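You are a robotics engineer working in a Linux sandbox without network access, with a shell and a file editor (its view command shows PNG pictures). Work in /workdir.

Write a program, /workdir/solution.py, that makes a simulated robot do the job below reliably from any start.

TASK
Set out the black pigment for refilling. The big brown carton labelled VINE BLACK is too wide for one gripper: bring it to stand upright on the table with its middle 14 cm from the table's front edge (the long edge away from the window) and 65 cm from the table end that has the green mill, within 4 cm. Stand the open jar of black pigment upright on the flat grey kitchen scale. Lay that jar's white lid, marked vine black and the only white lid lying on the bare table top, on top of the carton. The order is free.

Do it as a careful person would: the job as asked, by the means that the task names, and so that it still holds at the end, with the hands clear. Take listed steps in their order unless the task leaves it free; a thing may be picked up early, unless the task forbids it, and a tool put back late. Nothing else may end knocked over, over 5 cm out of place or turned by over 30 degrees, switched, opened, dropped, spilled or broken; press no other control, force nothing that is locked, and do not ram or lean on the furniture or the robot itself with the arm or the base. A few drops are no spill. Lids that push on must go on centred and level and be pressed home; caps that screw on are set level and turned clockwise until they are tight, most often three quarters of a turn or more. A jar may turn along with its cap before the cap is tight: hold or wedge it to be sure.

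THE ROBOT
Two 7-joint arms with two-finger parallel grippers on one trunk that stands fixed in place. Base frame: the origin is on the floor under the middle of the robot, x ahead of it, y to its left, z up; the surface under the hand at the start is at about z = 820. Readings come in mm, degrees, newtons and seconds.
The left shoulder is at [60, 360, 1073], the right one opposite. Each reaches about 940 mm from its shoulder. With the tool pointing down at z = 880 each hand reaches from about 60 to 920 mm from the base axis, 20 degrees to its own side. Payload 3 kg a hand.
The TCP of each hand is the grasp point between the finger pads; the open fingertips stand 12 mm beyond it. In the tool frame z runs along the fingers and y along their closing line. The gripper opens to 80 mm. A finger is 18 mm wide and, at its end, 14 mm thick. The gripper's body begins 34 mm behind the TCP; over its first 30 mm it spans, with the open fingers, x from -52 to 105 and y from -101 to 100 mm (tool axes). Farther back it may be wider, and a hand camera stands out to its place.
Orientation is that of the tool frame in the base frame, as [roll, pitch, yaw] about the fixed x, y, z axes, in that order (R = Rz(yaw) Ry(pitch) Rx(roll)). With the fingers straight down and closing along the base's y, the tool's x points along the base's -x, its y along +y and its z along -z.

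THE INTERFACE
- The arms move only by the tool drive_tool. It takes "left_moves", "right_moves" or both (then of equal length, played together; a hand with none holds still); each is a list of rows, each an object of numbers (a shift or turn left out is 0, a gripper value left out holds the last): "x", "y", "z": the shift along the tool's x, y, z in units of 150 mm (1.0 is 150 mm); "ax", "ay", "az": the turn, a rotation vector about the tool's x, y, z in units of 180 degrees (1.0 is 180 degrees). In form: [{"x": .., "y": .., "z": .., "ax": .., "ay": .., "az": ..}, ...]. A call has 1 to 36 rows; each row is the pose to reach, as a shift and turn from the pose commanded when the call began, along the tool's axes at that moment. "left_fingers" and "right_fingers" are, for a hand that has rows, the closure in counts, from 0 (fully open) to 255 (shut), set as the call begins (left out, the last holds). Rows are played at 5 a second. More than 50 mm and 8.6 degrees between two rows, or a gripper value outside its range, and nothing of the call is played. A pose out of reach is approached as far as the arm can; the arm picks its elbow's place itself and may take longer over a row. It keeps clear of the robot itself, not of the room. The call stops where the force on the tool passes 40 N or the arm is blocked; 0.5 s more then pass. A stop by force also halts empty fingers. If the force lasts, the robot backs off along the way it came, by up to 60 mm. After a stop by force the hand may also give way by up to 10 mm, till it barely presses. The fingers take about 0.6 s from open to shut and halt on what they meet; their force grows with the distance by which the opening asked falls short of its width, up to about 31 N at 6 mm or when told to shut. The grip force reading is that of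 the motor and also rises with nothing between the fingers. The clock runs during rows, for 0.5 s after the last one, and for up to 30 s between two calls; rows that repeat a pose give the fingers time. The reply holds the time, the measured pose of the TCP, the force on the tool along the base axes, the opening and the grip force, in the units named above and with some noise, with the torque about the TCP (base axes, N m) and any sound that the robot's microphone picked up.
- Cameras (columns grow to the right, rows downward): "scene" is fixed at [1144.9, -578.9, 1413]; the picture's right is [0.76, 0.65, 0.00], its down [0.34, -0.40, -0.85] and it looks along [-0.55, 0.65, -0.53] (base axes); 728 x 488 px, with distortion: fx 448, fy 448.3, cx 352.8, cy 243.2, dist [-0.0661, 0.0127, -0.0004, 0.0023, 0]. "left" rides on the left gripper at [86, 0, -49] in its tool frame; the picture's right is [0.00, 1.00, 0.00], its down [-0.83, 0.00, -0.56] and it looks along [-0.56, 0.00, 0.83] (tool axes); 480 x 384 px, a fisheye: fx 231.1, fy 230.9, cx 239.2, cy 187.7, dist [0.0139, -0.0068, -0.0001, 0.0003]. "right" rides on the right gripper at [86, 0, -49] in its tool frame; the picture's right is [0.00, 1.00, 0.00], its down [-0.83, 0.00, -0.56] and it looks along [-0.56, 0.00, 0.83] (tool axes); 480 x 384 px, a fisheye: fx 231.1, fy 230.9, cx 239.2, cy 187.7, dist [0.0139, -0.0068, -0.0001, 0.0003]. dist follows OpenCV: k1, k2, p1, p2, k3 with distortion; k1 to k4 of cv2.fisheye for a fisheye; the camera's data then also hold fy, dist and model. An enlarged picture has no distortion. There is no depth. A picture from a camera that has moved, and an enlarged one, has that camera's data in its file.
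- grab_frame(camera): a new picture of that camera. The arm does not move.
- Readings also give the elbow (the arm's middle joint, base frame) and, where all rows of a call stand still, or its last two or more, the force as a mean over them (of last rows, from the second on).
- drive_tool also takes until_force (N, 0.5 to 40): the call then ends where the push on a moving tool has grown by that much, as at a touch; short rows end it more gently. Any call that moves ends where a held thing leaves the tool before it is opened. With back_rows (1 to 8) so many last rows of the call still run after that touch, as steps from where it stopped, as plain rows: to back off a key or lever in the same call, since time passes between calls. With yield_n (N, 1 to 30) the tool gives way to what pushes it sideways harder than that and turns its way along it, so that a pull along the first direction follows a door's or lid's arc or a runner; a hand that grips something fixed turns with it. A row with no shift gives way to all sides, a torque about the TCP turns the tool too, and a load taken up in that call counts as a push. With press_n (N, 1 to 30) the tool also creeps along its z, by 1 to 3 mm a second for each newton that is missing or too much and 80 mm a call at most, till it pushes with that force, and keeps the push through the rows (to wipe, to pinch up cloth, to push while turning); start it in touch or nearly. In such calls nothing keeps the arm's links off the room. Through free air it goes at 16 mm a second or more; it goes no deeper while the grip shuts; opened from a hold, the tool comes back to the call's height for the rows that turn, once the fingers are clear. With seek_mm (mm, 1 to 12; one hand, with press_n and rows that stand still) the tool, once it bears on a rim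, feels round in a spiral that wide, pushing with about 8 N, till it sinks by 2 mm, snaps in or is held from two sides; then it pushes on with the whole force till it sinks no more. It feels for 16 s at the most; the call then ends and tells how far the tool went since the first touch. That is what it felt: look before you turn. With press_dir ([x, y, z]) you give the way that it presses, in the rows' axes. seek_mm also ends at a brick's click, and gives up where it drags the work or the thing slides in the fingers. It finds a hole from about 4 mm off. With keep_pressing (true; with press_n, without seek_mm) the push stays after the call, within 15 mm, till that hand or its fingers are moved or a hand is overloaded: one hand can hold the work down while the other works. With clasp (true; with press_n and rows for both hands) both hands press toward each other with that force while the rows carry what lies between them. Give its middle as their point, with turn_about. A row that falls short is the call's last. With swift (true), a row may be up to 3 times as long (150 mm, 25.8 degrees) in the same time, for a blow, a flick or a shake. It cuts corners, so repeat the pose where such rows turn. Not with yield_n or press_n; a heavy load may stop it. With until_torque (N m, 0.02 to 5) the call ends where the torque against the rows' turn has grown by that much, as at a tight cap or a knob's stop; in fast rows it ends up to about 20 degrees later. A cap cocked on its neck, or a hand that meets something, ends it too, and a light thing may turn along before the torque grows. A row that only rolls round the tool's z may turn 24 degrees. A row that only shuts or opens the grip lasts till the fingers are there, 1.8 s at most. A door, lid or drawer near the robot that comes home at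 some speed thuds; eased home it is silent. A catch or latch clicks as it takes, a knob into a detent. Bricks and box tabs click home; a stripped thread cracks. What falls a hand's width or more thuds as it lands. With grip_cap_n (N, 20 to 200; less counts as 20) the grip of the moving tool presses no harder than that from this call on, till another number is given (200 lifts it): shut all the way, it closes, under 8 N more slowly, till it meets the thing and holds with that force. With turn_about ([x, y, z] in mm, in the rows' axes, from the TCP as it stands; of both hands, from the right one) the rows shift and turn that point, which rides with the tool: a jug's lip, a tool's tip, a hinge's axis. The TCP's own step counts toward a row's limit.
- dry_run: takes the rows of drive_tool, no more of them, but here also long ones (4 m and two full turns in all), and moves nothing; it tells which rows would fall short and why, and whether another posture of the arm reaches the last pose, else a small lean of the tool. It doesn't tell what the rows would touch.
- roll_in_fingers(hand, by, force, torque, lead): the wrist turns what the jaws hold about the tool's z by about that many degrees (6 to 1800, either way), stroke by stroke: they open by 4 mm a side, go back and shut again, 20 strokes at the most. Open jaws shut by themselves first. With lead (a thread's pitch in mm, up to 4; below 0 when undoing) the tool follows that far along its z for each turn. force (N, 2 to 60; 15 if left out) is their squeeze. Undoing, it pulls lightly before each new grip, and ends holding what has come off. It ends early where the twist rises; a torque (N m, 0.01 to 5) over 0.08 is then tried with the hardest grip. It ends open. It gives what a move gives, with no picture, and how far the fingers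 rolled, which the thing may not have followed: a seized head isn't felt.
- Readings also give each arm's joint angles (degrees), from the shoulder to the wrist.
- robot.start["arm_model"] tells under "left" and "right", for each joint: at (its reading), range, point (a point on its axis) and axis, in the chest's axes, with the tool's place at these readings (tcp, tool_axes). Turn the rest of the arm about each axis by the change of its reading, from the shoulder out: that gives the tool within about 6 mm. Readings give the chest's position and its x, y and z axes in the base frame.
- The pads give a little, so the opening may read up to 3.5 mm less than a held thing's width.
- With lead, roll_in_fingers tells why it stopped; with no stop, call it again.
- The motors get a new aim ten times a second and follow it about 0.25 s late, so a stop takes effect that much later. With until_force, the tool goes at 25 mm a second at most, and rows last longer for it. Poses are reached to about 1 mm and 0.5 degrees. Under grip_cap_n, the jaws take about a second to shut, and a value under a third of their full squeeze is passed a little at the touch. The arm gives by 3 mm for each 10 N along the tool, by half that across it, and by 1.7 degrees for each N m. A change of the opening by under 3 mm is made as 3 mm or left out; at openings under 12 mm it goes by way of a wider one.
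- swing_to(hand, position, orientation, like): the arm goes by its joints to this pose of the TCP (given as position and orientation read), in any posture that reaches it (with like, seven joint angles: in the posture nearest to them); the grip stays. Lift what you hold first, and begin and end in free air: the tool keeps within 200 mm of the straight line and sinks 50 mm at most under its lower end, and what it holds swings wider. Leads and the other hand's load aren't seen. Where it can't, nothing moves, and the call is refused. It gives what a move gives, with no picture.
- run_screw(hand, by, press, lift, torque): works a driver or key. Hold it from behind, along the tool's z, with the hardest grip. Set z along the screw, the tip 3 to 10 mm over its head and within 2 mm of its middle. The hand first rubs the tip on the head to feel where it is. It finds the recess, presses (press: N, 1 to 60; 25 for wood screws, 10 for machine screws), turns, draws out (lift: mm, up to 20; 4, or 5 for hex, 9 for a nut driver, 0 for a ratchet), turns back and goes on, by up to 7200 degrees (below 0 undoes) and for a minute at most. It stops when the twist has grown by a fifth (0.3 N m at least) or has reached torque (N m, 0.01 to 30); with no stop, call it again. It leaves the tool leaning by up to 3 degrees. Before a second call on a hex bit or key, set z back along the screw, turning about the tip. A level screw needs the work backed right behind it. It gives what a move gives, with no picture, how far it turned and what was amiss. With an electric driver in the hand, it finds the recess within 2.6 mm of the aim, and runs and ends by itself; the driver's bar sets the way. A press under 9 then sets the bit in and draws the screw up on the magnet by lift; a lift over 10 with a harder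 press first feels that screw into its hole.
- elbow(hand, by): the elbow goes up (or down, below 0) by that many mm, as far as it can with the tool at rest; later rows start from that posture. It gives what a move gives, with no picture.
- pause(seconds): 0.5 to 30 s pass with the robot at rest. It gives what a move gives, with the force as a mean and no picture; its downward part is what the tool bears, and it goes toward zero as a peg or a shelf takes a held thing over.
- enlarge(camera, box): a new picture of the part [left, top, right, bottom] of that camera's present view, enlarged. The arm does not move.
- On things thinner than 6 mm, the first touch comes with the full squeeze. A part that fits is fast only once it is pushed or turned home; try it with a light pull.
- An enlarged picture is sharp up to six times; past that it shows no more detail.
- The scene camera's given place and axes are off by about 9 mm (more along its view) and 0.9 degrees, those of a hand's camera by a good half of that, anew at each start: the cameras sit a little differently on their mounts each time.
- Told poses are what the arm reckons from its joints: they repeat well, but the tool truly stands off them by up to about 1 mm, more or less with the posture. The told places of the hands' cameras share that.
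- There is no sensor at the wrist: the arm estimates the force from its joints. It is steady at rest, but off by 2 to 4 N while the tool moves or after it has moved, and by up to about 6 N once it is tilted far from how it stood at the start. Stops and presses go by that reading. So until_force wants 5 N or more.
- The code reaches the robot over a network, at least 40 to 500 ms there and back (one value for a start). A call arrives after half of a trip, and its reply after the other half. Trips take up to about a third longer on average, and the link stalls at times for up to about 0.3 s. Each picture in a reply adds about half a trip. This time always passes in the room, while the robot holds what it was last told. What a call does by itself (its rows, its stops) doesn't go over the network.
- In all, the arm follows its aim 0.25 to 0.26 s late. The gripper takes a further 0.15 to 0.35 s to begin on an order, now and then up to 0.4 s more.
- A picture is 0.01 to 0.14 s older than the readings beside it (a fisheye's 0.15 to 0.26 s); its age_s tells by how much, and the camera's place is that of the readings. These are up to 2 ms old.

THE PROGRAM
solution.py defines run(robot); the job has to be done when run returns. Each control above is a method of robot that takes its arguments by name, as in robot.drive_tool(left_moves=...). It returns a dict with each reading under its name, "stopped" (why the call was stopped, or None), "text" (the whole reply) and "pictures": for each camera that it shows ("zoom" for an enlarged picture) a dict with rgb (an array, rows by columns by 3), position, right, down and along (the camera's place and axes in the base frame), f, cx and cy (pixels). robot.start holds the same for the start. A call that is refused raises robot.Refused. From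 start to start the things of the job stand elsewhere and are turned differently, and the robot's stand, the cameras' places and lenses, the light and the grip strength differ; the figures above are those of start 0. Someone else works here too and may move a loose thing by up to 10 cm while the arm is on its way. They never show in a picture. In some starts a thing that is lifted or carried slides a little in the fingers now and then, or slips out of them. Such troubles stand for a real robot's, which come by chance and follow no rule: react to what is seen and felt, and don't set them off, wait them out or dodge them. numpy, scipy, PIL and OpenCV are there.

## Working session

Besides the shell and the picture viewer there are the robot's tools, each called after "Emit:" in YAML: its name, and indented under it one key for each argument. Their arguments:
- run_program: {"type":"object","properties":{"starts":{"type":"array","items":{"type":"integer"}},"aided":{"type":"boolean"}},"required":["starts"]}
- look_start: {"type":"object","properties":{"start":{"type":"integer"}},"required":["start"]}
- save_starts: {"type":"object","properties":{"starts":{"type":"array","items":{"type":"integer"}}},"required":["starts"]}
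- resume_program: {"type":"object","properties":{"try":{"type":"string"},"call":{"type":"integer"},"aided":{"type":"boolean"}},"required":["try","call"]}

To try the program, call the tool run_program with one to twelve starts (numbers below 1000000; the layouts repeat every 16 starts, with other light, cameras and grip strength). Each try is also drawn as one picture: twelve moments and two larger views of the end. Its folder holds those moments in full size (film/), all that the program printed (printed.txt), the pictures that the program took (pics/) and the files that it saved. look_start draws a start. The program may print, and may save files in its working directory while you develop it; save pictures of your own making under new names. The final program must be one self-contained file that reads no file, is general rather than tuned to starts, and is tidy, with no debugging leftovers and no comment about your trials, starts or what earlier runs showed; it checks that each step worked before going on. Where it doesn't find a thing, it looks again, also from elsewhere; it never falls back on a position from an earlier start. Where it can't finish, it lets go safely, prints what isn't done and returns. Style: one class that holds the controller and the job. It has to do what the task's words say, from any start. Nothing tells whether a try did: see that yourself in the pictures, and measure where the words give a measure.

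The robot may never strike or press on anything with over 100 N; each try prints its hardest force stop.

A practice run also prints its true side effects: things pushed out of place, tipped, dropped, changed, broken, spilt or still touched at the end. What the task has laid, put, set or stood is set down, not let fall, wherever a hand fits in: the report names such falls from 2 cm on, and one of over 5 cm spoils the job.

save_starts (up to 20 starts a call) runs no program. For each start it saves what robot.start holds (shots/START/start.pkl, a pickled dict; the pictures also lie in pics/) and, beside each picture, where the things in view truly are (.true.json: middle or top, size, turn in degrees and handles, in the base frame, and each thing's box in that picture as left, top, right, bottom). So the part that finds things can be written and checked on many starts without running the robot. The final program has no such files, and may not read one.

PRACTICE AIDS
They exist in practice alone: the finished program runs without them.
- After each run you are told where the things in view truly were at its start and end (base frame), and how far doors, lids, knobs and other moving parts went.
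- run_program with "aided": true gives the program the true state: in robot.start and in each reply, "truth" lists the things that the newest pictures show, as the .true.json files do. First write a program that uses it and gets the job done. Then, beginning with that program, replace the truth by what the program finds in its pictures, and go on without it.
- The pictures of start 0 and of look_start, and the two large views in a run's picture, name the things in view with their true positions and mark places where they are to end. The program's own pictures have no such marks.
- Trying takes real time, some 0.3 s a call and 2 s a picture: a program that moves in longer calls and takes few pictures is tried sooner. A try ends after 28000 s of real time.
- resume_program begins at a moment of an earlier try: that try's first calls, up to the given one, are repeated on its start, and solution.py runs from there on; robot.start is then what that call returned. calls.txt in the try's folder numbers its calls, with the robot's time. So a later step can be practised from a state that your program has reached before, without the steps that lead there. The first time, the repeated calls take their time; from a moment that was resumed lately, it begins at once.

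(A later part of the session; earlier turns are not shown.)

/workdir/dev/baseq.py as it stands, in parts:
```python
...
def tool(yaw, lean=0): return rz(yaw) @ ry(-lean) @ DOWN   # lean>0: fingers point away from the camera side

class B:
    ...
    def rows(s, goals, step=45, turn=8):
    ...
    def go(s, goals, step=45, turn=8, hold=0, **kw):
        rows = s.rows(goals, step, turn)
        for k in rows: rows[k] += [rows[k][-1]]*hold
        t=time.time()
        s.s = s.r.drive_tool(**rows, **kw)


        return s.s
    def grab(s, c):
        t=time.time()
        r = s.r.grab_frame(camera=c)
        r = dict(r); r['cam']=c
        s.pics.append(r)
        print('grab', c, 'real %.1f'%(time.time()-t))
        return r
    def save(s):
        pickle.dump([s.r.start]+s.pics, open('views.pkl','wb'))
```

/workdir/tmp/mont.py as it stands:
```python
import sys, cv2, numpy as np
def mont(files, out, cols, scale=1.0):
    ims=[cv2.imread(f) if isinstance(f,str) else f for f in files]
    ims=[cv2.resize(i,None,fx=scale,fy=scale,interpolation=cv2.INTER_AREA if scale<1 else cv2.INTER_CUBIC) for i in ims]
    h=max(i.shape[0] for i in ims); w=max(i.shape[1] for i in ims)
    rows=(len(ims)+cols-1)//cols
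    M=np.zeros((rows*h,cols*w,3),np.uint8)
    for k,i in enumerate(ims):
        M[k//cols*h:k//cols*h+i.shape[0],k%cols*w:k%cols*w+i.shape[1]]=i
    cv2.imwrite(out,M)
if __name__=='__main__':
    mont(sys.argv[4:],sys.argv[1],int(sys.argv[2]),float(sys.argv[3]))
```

```bash
cd /workdir; for d in $(ls -d runs/* | tail -3); do echo $d; cat $d/log.txt; done
```

```text
runs/007_start2
===== 55 950 100 22 (-35.0, 65)
above 4.8 [555.0, 122.0, 915.0] -125.0 tilt 0 820.0 L 1100.4 [-1.2, -1.8, -0.1] R 1099.7 [-1.3, 2.9, 2.2] gap 309.2 
above2 6.0 [555.0, 122.0, 915.0] -125.0 tilt 0 820.0 L 1040.8 [-1.4, -0.7, -2.0] R 1040.1 [-0.6, 1.8, 1.6] gap 309.7 
===== 55 950 100 22 (-35.0, 65)
beside 11.5 [555.0, 122.0, 915.0] -125.0 tilt 0 820.0 L 948.8 [-0.6, -1.6, -1.0] R 949.6 [-1.0, 2.0, 1.9] gap 220.5 
near 13.3 [555.0, 122.0, 915.0] -125.0 tilt 0 820.0 L 950.6 [0.0, -1.0, -1.5] R 950.1 [-1.1, 1.8, 1.8] gap 167.9 
[0.6, 29.3, 2.7, 100.9, 42.9, 87.4, 41.0] [23.7, 15.5, 20.9, 121.8, 148.6, 11.6, 20.3]
clasp 15.5 [556.0, 123.0, 915.0] -125.0 tilt 0 820.0 L 950.4 [13.8, 13.5, -4.1] R 950.5 [-17.1, -18.1, 7.2] gap 159.8 
lift 17.8 [555.0, 127.0, 927.0] -125.0 tilt 4 827.0 L 967.6 [12.5, 18.1, -10.1] R 962.7 [-14.5, -16.2, -9.1] gap 160.2 
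slow 24.8 [553.0, -21.0, 925.0] -125.0 tilt 9 820.0 L 968.9 [15.0, 17.5, -9.8] R 960.4 [-15.7, -15.3, -10.0] gap 160.4 
fast 28.3 [561.0, 118.0, 915.0] -125.0 tilt 0 820.0 L 971.3 [10.2, 14.8, -1.0] R 968.8 [-12.6, -20.6, 5.0] gap 160.3 
down 29.6 [561.0, 118.0, 915.0] -125.0 tilt 0 820.0 L 971.1 [-0.2, -1.0, 0.7] R 969.2 [-1.6, -0.5, 4.0] gap 160.4 stopped in row 3 (right hand): the force on the tool changed by as much as was asked; the commanded pose now l
free 31.5 [561.0, 118.0, 915.0] -125.0 tilt 0 820.0 L 970.7 [-2.2, -0.5, -2.6] R 968.9 [-0.9, 1.9, 1.7] gap 241.1 
===== 75 950 100 27 (-35.0, 65)
beside 33.5 [561.0, 118.0, 915.0] -125.0 tilt 0 820.0 L 950.5 [-0.9, -1.3, 0.2] R 950.3 [-1.8, 2.3, 2.9] gap 219.5 
near 35.5 [561.0, 118.0, 915.0] -125.0 tilt 0 820.0 L 949.6 [-1.7, -0.2, -1.2] R 949.7 [-2.6, 1.6, 3.1] gap 167.0 
[-6.2, 40.0, 6.9, 92.1, 51.1, 102.0, 40.5] [20.1, 14.2, 19.1, 132.9, 157.9, 41.6, 8.0]
clasp 37.6 [561.0, 118.0, 915.0] -125.0 tilt 0 820.0 L 950.0 [13.1, 19.4, -2.4] R 949.9 [-21.5, -23.5, 9.4] gap 158.5 
lift 39.8 [562.0, 121.0, 929.0] -125.0 tilt 2 831.0 L 966.3 [14.7, 21.1, -9.5] R 961.5 [-18.0, -20.4, -7.9] gap 158.6 
slow 46.9 [563.0, -28.0, 928.0] -125.0 tilt 3 829.0 L 967.1 [14.9, 22.3, -9.6] R 959.4 [-17.7, -20.6, -7.3] gap 158.5 
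fast 50.4 [563.0, 117.0, 915.0] -125.0 tilt 0 820.0 L 969.1 [14.0, 17.6, -4.7] R 966.0 [-17.6, -24.2, 2.1] gap 158.5 
down 51.6 [563.0, 117.0, 915.0] -125.0 tilt 0 820.0 L 969.3 [-0.4, 0.1, -0.7] R 966.4 [-2.0, 0.4, 2.0] gap 158.6 stopped in row 3 (left hand): the force on the tool changed by as much as was asked; the commanded pose now li
free 53.5 [563.0, 117.0, 915.0] -125.0 tilt 0 820.0 L 969.0 [-0.8, -0.2, 0.5] R 966.0 [-1.0, 1.8, 2.9] gap 238.6 
runs/007_start8
===== 55 950 100 22 (12.0, 50)
above 3.6 [490.0, 82.0, 915.0] 12.0 tilt 0 820.0 L 1100.1 [-2.4, -2.7, 3.5] R 1099.7 [-0.5, -1.9, 0.5] gap 280.1 
above2 5.0 [490.0, 82.0, 915.0] 12.0 tilt 0 820.0 L 1039.7 [-1.7, -3.0, 1.2] R 1039.6 [-0.8, -1.4, -0.4] gap 279.4 
===== 55 950 100 22 (12.0, 50)
beside 9.7 [490.0, 82.0, 915.0] 12.0 tilt 0 820.0 L 950.1 [-0.2, -3.3, 3.2] R 950.4 [-0.4, -1.6, 1.9] gap 189.9 
near 11.5 [490.0, 82.0, 915.0] 12.0 tilt 0 820.0 L 949.9 [-0.9, -2.5, 4.1] R 950.0 [-0.7, -1.0, 2.3] gap 137.3 
[9.0, -4.1, 6.9, 150.1, 90.0, 46.7, 43.1] [16.0, 14.6, 13.8, 126.3, 75.0, 50.8, 49.6]
clasp 13.7 [491.0, 81.0, 915.0] 12.0 tilt 0 820.0 L 950.2 [-10.2, 20.3, 4.4] R 950.3 [0.0, -23.5, 2.3] gap 129.9 
lift 16.0 [489.0, 80.0, 928.0] 12.0 tilt 6 826.0 L 966.2 [-4.5, 19.8, -6.4] R 965.9 [2.3, -23.5, -10.4] gap 130.1 
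slow 23.1 [487.0, -69.0, 926.0] 12.0 tilt 9 822.0 L 966.0 [-6.1, 17.9, -8.5] R 965.3 [3.4, -22.6, -9.5] gap 130.5 
fast 26.7 [491.0, 78.0, 917.0] 12.0 tilt 2 820.0 L 970.5 [-5.0, 13.1, 3.4] R 968.6 [0.8, -23.5, -2.6] gap 130.4 
down 28.0 [491.0, 76.0, 915.0] 12.0 tilt 0 820.0 L 970.3 [-0.3, -4.4, 4.9] R 967.0 [0.6, -7.0, -1.8] gap 132.8 stopped in row 3 (left hand): the force on the tool changed by as much as was asked; the commanded pose now li
free 29.9 [492.0, 75.0, 915.0] 12.0 tilt 0 820.0 L 970.0 [-1.0, -3.6, 0.9] R 968.0 [1.2, -3.1, 0.1] gap 210.1 
===== 75 950 100 27 (12.0, 50)
beside 31.9 [492.0, 75.0, 915.0] 12.0 tilt 0 820.0 L 950.0 [-2.6, -3.7, 4.8] R 950.0 [-0.2, -2.8, 1.0] gap 189.9 
near 33.6 [492.0, 75.0, 915.0] 12.0 tilt 0 820.0 L 950.9 [-2.3, -2.8, 1.9] R 949.7 [1.4, -2.6, 1.0] gap 138.4 
[6.3, 2.5, 2.1, 150.6, 101.4, 67.2, 27.4] [9.1, 20.3, 14.1, 126.0, 87.2, 68.1, 35.7]
clasp 35.8 [492.0, 75.0, 915.0] 12.0 tilt 0 820.0 L 951.0 [-12.6, 22.5, 8.3] R 949.8 [1.2, -29.2, 2.7] gap 128.6 
lift 38.1 [492.0, 73.0, 929.0] 12.0 tilt 2 832.0 L 965.3 [-5.9, 24.3, -6.0] R 964.4 [4.8, -30.3, -9.7] gap 128.4 
slow 45.3 [491.0, -77.0, 928.0] 12.0 tilt 3 829.0 L 965.5 [-9.1, 23.6, -9.1] R 964.9 [7.2, -28.1, -9.1] gap 128.6 
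fast 48.8 [492.0, 72.0, 915.0] 12.0 tilt 0 820.0 L 969.4 [-7.8, 18.9, 0.1] R 966.4 [4.3, -29.6, -4.5] gap 128.6 
down 50.1 [492.0, 71.0, 915.0] 12.0 tilt 0 820.0 L 969.1 [-4.7, -1.0, 2.5] R 965.8 [-0.1, -4.1, 0.4] gap 128.5 stopped in row 3 (left hand): the force on the tool changed by as much as was asked; the commanded pose now li
free 51.8 [492.0, 71.0, 915.0] 12.0 tilt 0 820.0 L 969.4 [-1.2, -3.7, 1.2] R 965.6 [-0.7, -2.6, 1.5] gap 208.5 
runs/007_start9
===== 55 950 100 22 (-3.0, 50)
above 3.4 [606.0, 67.0, 915.0] 177.0 tilt 0 820.0 L 1099.9 [1.3, -1.6, -1.8] R 1099.6 [3.1, 0.8, 0.7] gap 279.5 
above2 4.3 [606.0, 67.0, 915.0] 177.0 tilt 0 820.0 L 1039.9 [-0.4, -2.5, -1.2] R 1040.1 [3.2, 1.1, 1.9] gap 279.8 
===== 55 950 100 22 (-3.0, 50)
beside 9.0 [606.0, 67.0, 915.0] 177.0 tilt 0 820.0 L 950.1 [-1.0, -1.9, 0.1] R 949.5 [4.0, -0.1, 1.7] gap 189.5 
near 10.5 [606.0, 67.0, 915.0] 177.0 tilt 0 820.0 L 950.8 [-0.5, -0.4, -1.0] R 950.2 [1.9, 0.6, 1.8] gap 138.7 
[5.4, 18.6, 4.6, 119.6, 68.2, 59.6, 49.7] [15.9, 21.8, 10.6, 115.9, 78.9, 43.6, 55.7]
clasp 12.5 [607.0, 67.0, 915.0] 177.0 tilt 0 820.0 L 950.9 [-4.9, 21.6, -0.2] R 950.6 [-0.9, -23.2, 2.2] gap 130.6 
lift 14.7 [602.0, 68.0, 925.0] 177.0 tilt 10 820.0 L 966.4 [-0.7, 21.3, -12.4] R 964.9 [2.4, -21.7, -9.2] gap 131.0 
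slow 21.6 [602.0, -80.0, 927.0] 177.0 tilt 10 820.0 L 970.2 [-2.8, 24.7, -6.5] R 964.6 [3.8, -21.0, -6.5] gap 130.6 
fast 25.0 [606.0, 65.0, 916.0] 177.0 tilt 2 820.0 L 970.8 [2.4, 16.7, -5.2] R 966.1 [1.1, -23.4, -5.2] gap 131.4 
down 26.2 [606.0, 63.0, 915.0] 177.0 tilt 0 820.0 L 971.0 [0.4, -1.4, -1.1] R 965.3 [1.4, -4.8, -0.9] gap 132.6 stopped in row 3 (left hand): the force on the tool changed by as much as was asked; the commanded pose now li
free 27.8 [606.0, 63.0, 915.0] 177.0 tilt 0 820.0 L 971.0 [-0.6, -2.4, -1.1] R 966.2 [3.5, 2.2, -0.4] gap 211.1 
===== 75 950 100 27 (-3.0, 50)
beside 29.6 [606.0, 63.0, 915.0] 177.0 tilt 0 820.0 L 950.0 [-0.2, -2.1, -1.4] R 949.4 [4.7, 2.1, 1.4] gap 189.5 
near 31.1 [606.0, 63.0, 915.0] 177.0 tilt 0 820.0 L 950.0 [-1.4, -1.6, -0.6] R 950.1 [3.7, 1.7, 1.1] gap 138.6 
[-1.8, 25.0, 7.4, 117.9, 80.5, 74.5, 38.5] [7.7, 25.9, 13.6, 116.9, 95.2, 59.8, 38.3]
clasp 33.1 [608.0, 63.0, 915.0] 177.0 tilt 0 820.0 L 949.5 [-3.7, 24.7, 0.9] R 950.0 [-5.0, -28.8, 5.2] gap 129.0 
lift 35.3 [609.0, 64.0, 929.0] 177.0 tilt 1 833.0 L 964.7 [3.1, 27.0, -12.5] R 963.2 [1.5, -27.3, -8.4] gap 128.8 
slow 42.3 [609.0, -85.0, 929.0] 177.0 tilt 2 832.0 L 965.7 [-1.1, 27.2, -11.5] R 963.1 [2.9, -26.0, -9.0] gap 128.7 
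fast 45.6 [605.0, 63.0, 921.0] 177.0 tilt 5 820.0 L 966.4 [-0.7, 23.5, -7.2] R 965.4 [2.7, -26.4, -2.8] gap 129.1 
down 46.8 [598.0, 64.0, 915.0] 177.0 tilt 0 820.0 L 966.4 [-0.3, -0.2, -1.5] R 965.3 [3.1, 1.7, 3.1] gap 129.2 stopped in row 3 (right hand): the force on the tool changed by as much as was asked; the commanded pose now l
free 48.6 [598.0, 64.0, 915.0] 177.0 tilt 0 820.0 L 966.0 [0.0, -3.4, -2.1] R 965.4 [3.4, 2.5, 1.5] gap 208.0 
```

```bash
cd /workdir; cp dev/baseq.py solution.py; sed -i "/print('grab'/d" solution.py; cat >> solution.py <<'E'

def run(robot):
    b = B(robot)
    S=[(([620,380,1150],0,-28),([470,-620,1130],-30,-28)),
       (([720,370,1110],-90,-20),([560,-640,1130],50,-15)),
       (([700,300,1120],-170,5),([520,-380,1130],90,-25)),
       (([640,160,1130],-90,0),([660,-170,1120],170,0))]
    for l,r in S:
        b.go({'left':(l[0],tool(*l[1:])),'right':(r[0],tool(*r[1:]))},hold=1)
        b.grab('left'); b.grab('right')
        b.pics[-1]['state']=b.pics[-2]['state']={k:v for k,v in b.s.items() if k!='pictures'}
    b.save()
E
cp solution.py dev/survey.py; cat >> solution.py <<'E'
    log=open('log.txt','w')
    def dr(g):
        r=robot.dry_run(**b.rows(g,step=300,turn=60)); print({k:v for k,v in r.items() if k!='truth'},file=log)
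    dr({'right':([900,-100,860],tool(190,0))})
    dr({'left':([640,160,1130],tool(-265,0))})
    dr({'left':([660,-100,1130],tool(-90,0))})
    J=[t for t in robot.start['truth'] if t['name']=='pigment jar'][0]['centre']
    b.go({'left':([J[0],J[1],1100],tool(-180,-10)),'right':([500,-300,1150],tool(90,0))})
    for z in (980,900):
        b.go({'left':([J[0],J[1],z],tool(-180,-10))},step=20,hold=1); b.grab('left')
    r=robot.enlarge(camera='left',box=[140,100,340,300]); r=dict(r); r['cam']='zoom'; b.pics.append(r)
    sc=robot.start['pictures']['scene']; d=np.array([J[0],J[1],885])-sc['position']; u=sc['cx']+sc['f']*(d@sc['right'])/(d@sc['along']); v=sc['cy']+sc['f']*(d@sc['down'])/(d@sc['along'])
    r=robot.enlarge(camera='scene',box=[int(u-90),int(v-110),int(u+90),int(v+70)]); r=dict(r); r['cam']='zoom'; b.pics.append(r)
    b.grab('scene')
    b.save()
E
```

```text
(no output)
```

Emit:
run_program:
  starts: [7]
  aided: true

```text
start 7: the program ran to its end; ended at 20 s after 23 calls; force stops 0; side effects: none; picture: runs/008_start7/film.png
truly, at the start (base frame, mm): stock carton middle [558.0, 70.0, 915.0], turned -56.0 degrees; table front top [505.0, 250.0, 820.0], turned -90.0 degrees; pigment jar middle [677.0, 470.0, 843.0], turned -179.0 degrees; kitchen scale pan top [783.0, -171.0, 838.0], turned -93.0 degrees; jar lid middle [750.0, 10.0, 825.0], turned -90.0 degrees; kitchen scale tare button middle [676.0, -221.0, 839.0], slid to -0.0 (shut 0.0, open 2.0); kitchen scale middle [765.0, -170.0, 829.0], turned -93.0 degrees; pigment jar middle [752.0, 321.0, 843.0], turned -170.0 degrees; teaspoon middle [760.0, -315.0, 827.0], turned 2.0 degrees; pigment jar middle [710.0, 213.0, 843.0], turned 85.0 degrees; pigment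 jar middle [744.0, 260.0, 843.0], turned -70.0 degrees; mortar middle [750.0, -450.0, 865.0], turned -90.0 degrees; pigment jar middle [808.0, 336.0, 843.0], turned 170.0 degrees; pigment jar middle [797.0, 278.0, 843.0], turned -80.0 degrees; pigment jar middle [780.0, 217.0, 843.0], turned -110.0 degrees; pigment jar middle [748.0, 171.0, 843.0], turned 170.0 degrees
truly, at the end (base frame, mm): stock carton middle [558.0, 70.0, 915.0], turned -56.0 degrees; table front top [505.0, 250.0, 820.0], turned -90.0 degrees; pigment jar middle [677.0, 470.0, 843.0], turned -179.0 degrees; kitchen scale pan top [783.0, -171.0, 838.0], turned -93.0 degrees; jar lid middle [750.0, 10.0, 825.0], turned -90.0 degrees; pigment jar middle [752.0, 321.0, 843.0], turned -170.0 degrees; pigment jar middle [808.0, 336.0, 843.0], turned 170.0 degrees; pigment jar middle [744.0, 260.0, 843.0], turned -70.0 degrees; pigment jar middle [797.0, 278.0, 843.0], turned -80.0 degrees; pigment jar middle [873.0, 341.0, 843.0], turned 10.0 degrees; grinding plate middle [780.0, 690.0, 825.0], turned -88.0 degrees; pigment jar middle [853.0, 287.0, 843.0], turned -50.0 degrees; pigment jar middle [710.0, 213.0, 843.0], turned 85.0 degrees; pigment jar middle [780.0, 217.0, 843.0], turned -110.0 degrees; pigment jar middle [748.0, 171.0, 843.0], turned 170.0 degrees; pigment jar middle [821.0, 178.0, 843.0], turned -70.0 degrees
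truly, parts that move: kitchen scale tare button slides from 0 (shut) to 2 (open) mm: -0 at the start, -0 to -0 on the way, -0 at the end; mill crank turns from 0 (shut) to 360 (open) degrees: 0 at the start, 0 to 0 on the way, 0 at the end
```

```bash
cd /workdir; d=$(ls -d runs/* | tail -1); cat $d/log.txt; python3 tmp/mont.py tmp/m.png 4 0.8 $(ls $d/pics/*.png | grep -v 000_ | grep -v scene)
```

```text
{'stopped': None, 'text': 'right hand would fall short: row 2 (row 2: the arm is stretched; short by 109.0 mm and 6.0 degrees; no clear posture reaches the last pose from here)', 'right hand would fall short': 'row 2 (row 2: the arm is stretched; short by 109.0 mm and 6.0 degrees; no clear posture reaches the last pose from here)', 'pictures': {}}
{'stopped': None, 'text': 'every row is in reach', 'every row is in reach': '', 'pictures': {}}
{'stopped': None, 'text': 'left hand would fall short: row 1 (row 1: the arm would meet the other arm; short by 55.0 mm and 0.0 degrees; no clear posture reaches the last pose from here; it does with the tool turned by [-21.0, -21.0, 0.0] degrees about the base axes)', 'left hand would fall short': 'row 1 (row 1: the arm would meet the other arm; short by 55.0 mm and 0.0 degrees; no clear posture reaches the last pose from here; it does with the tool turned by [-21.0, -21.0, 0.0] degrees about the base axes)', 'pictures': {}}
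```

View /workdir/tmp/m.png

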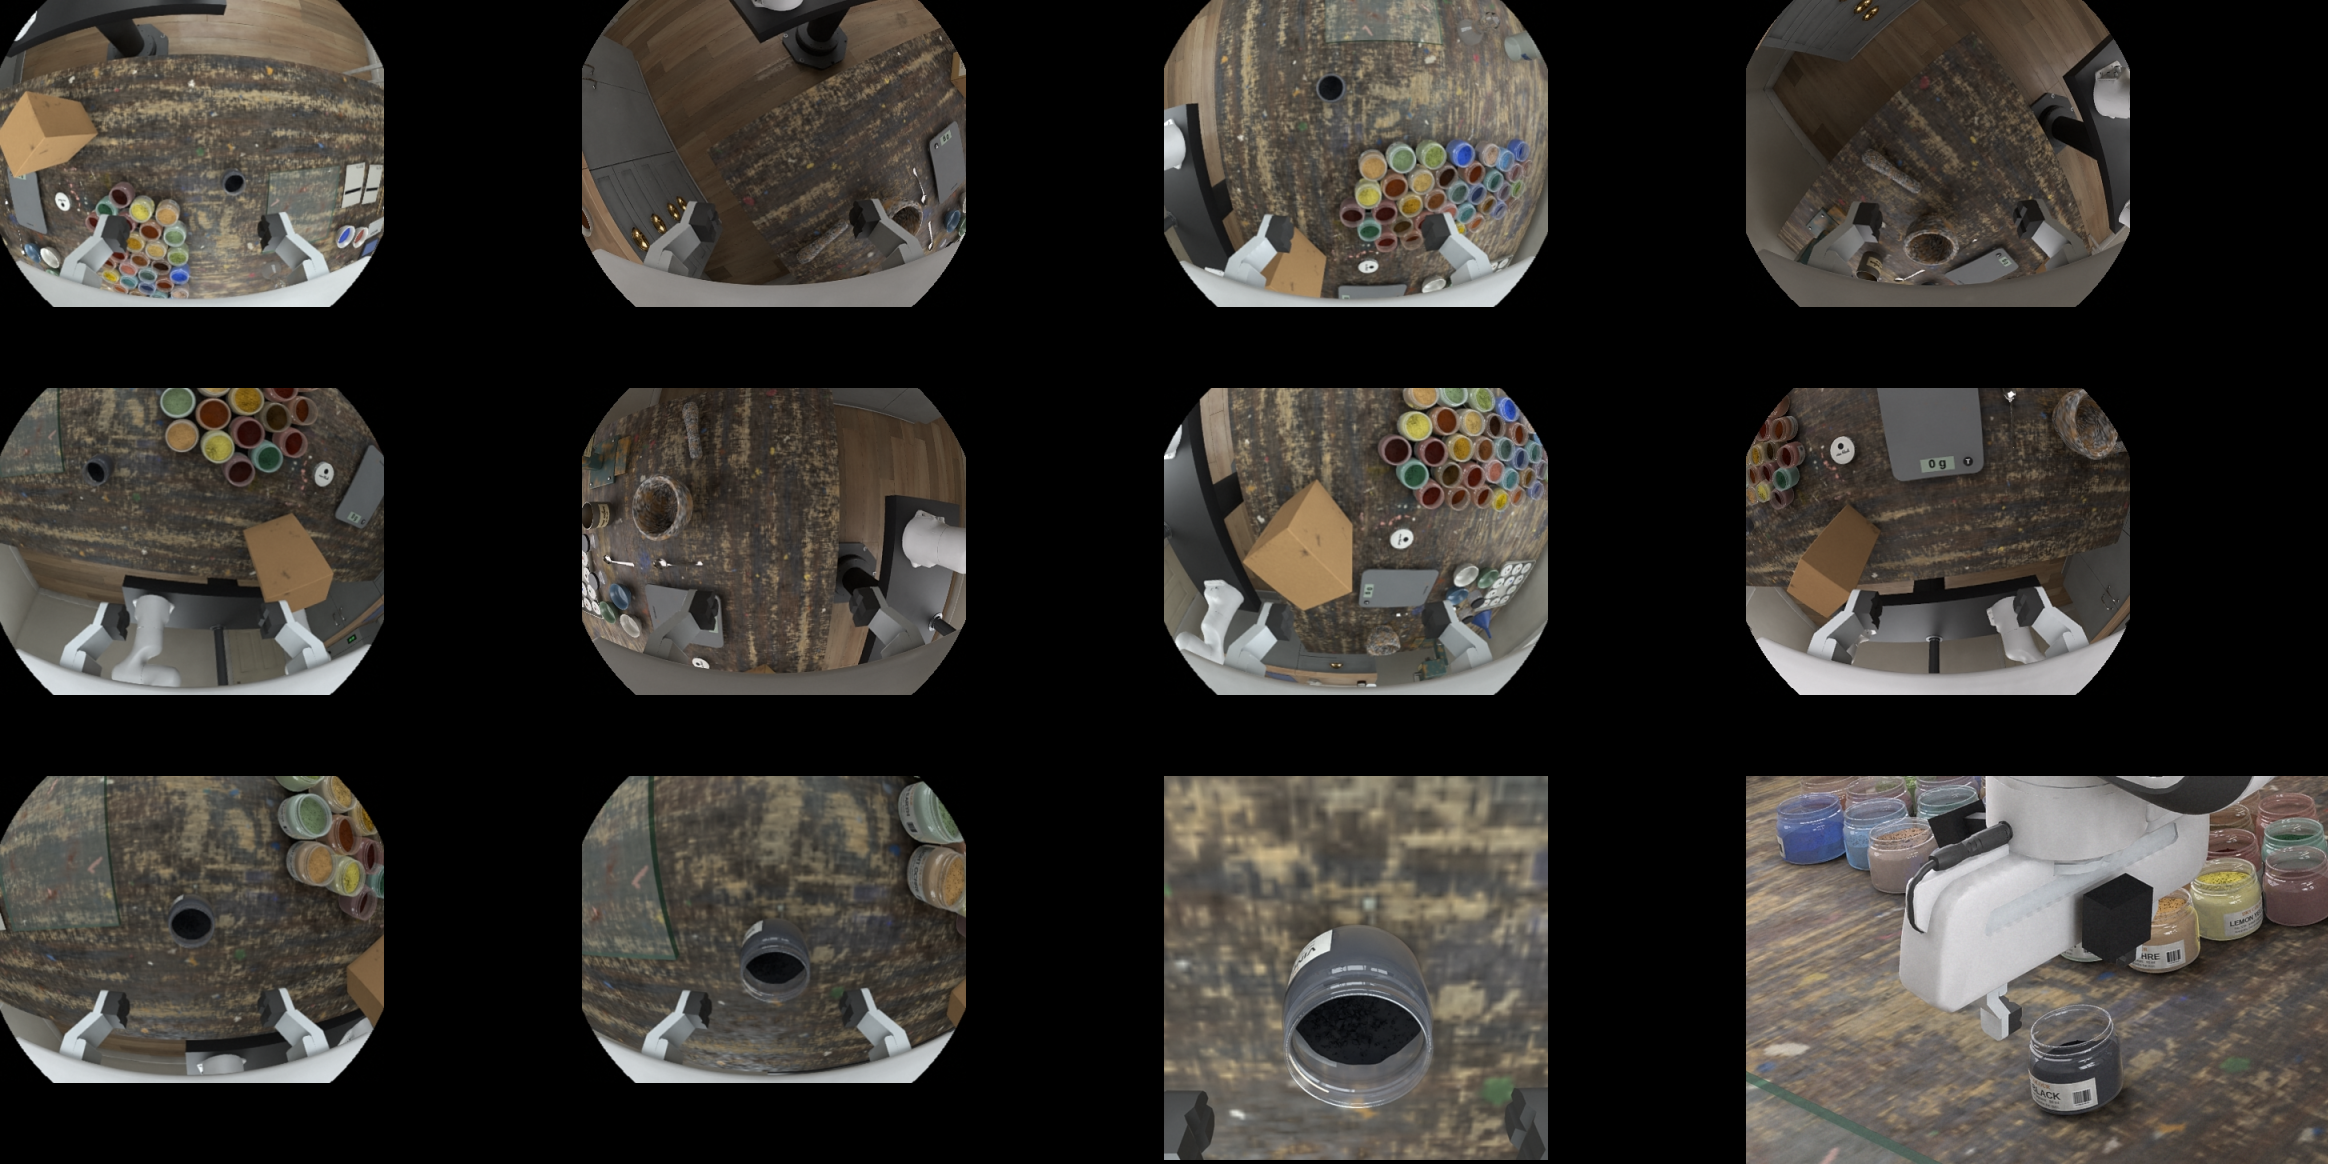

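```bash
cd /workdir; cp dev/baseq.py solution.py; sed -i "/print('grab'/d" solution.py; cat >> solution.py <<'E'

def run(robot):
    b = B(robot)
    S=[(([620,380,1150],0,-28),([470,-620,1130],-30,-28)),
       (([720,370,1110],-90,-20),([560,-640,1130],50,-15)),
       (([740,300,1120],-175,-20),([520,-380,1130],90,-25)),
       (([640,160,1130],-90,0),([720,-170,1120],175,-22))]
    for l,r in S:
        b.go({'left':(l[0],tool(*l[1:])),'right':(r[0],tool(*r[1:]))},hold=2)
        b.grab('left'); b.grab('right')
        b.pics[-1]['state']=b.pics[-2]['state']={k:v for k,v in b.s.items() if k!='pictures'}
    b.save()
E
cp solution.py dev/survey.py
```

```text
(no output)
```

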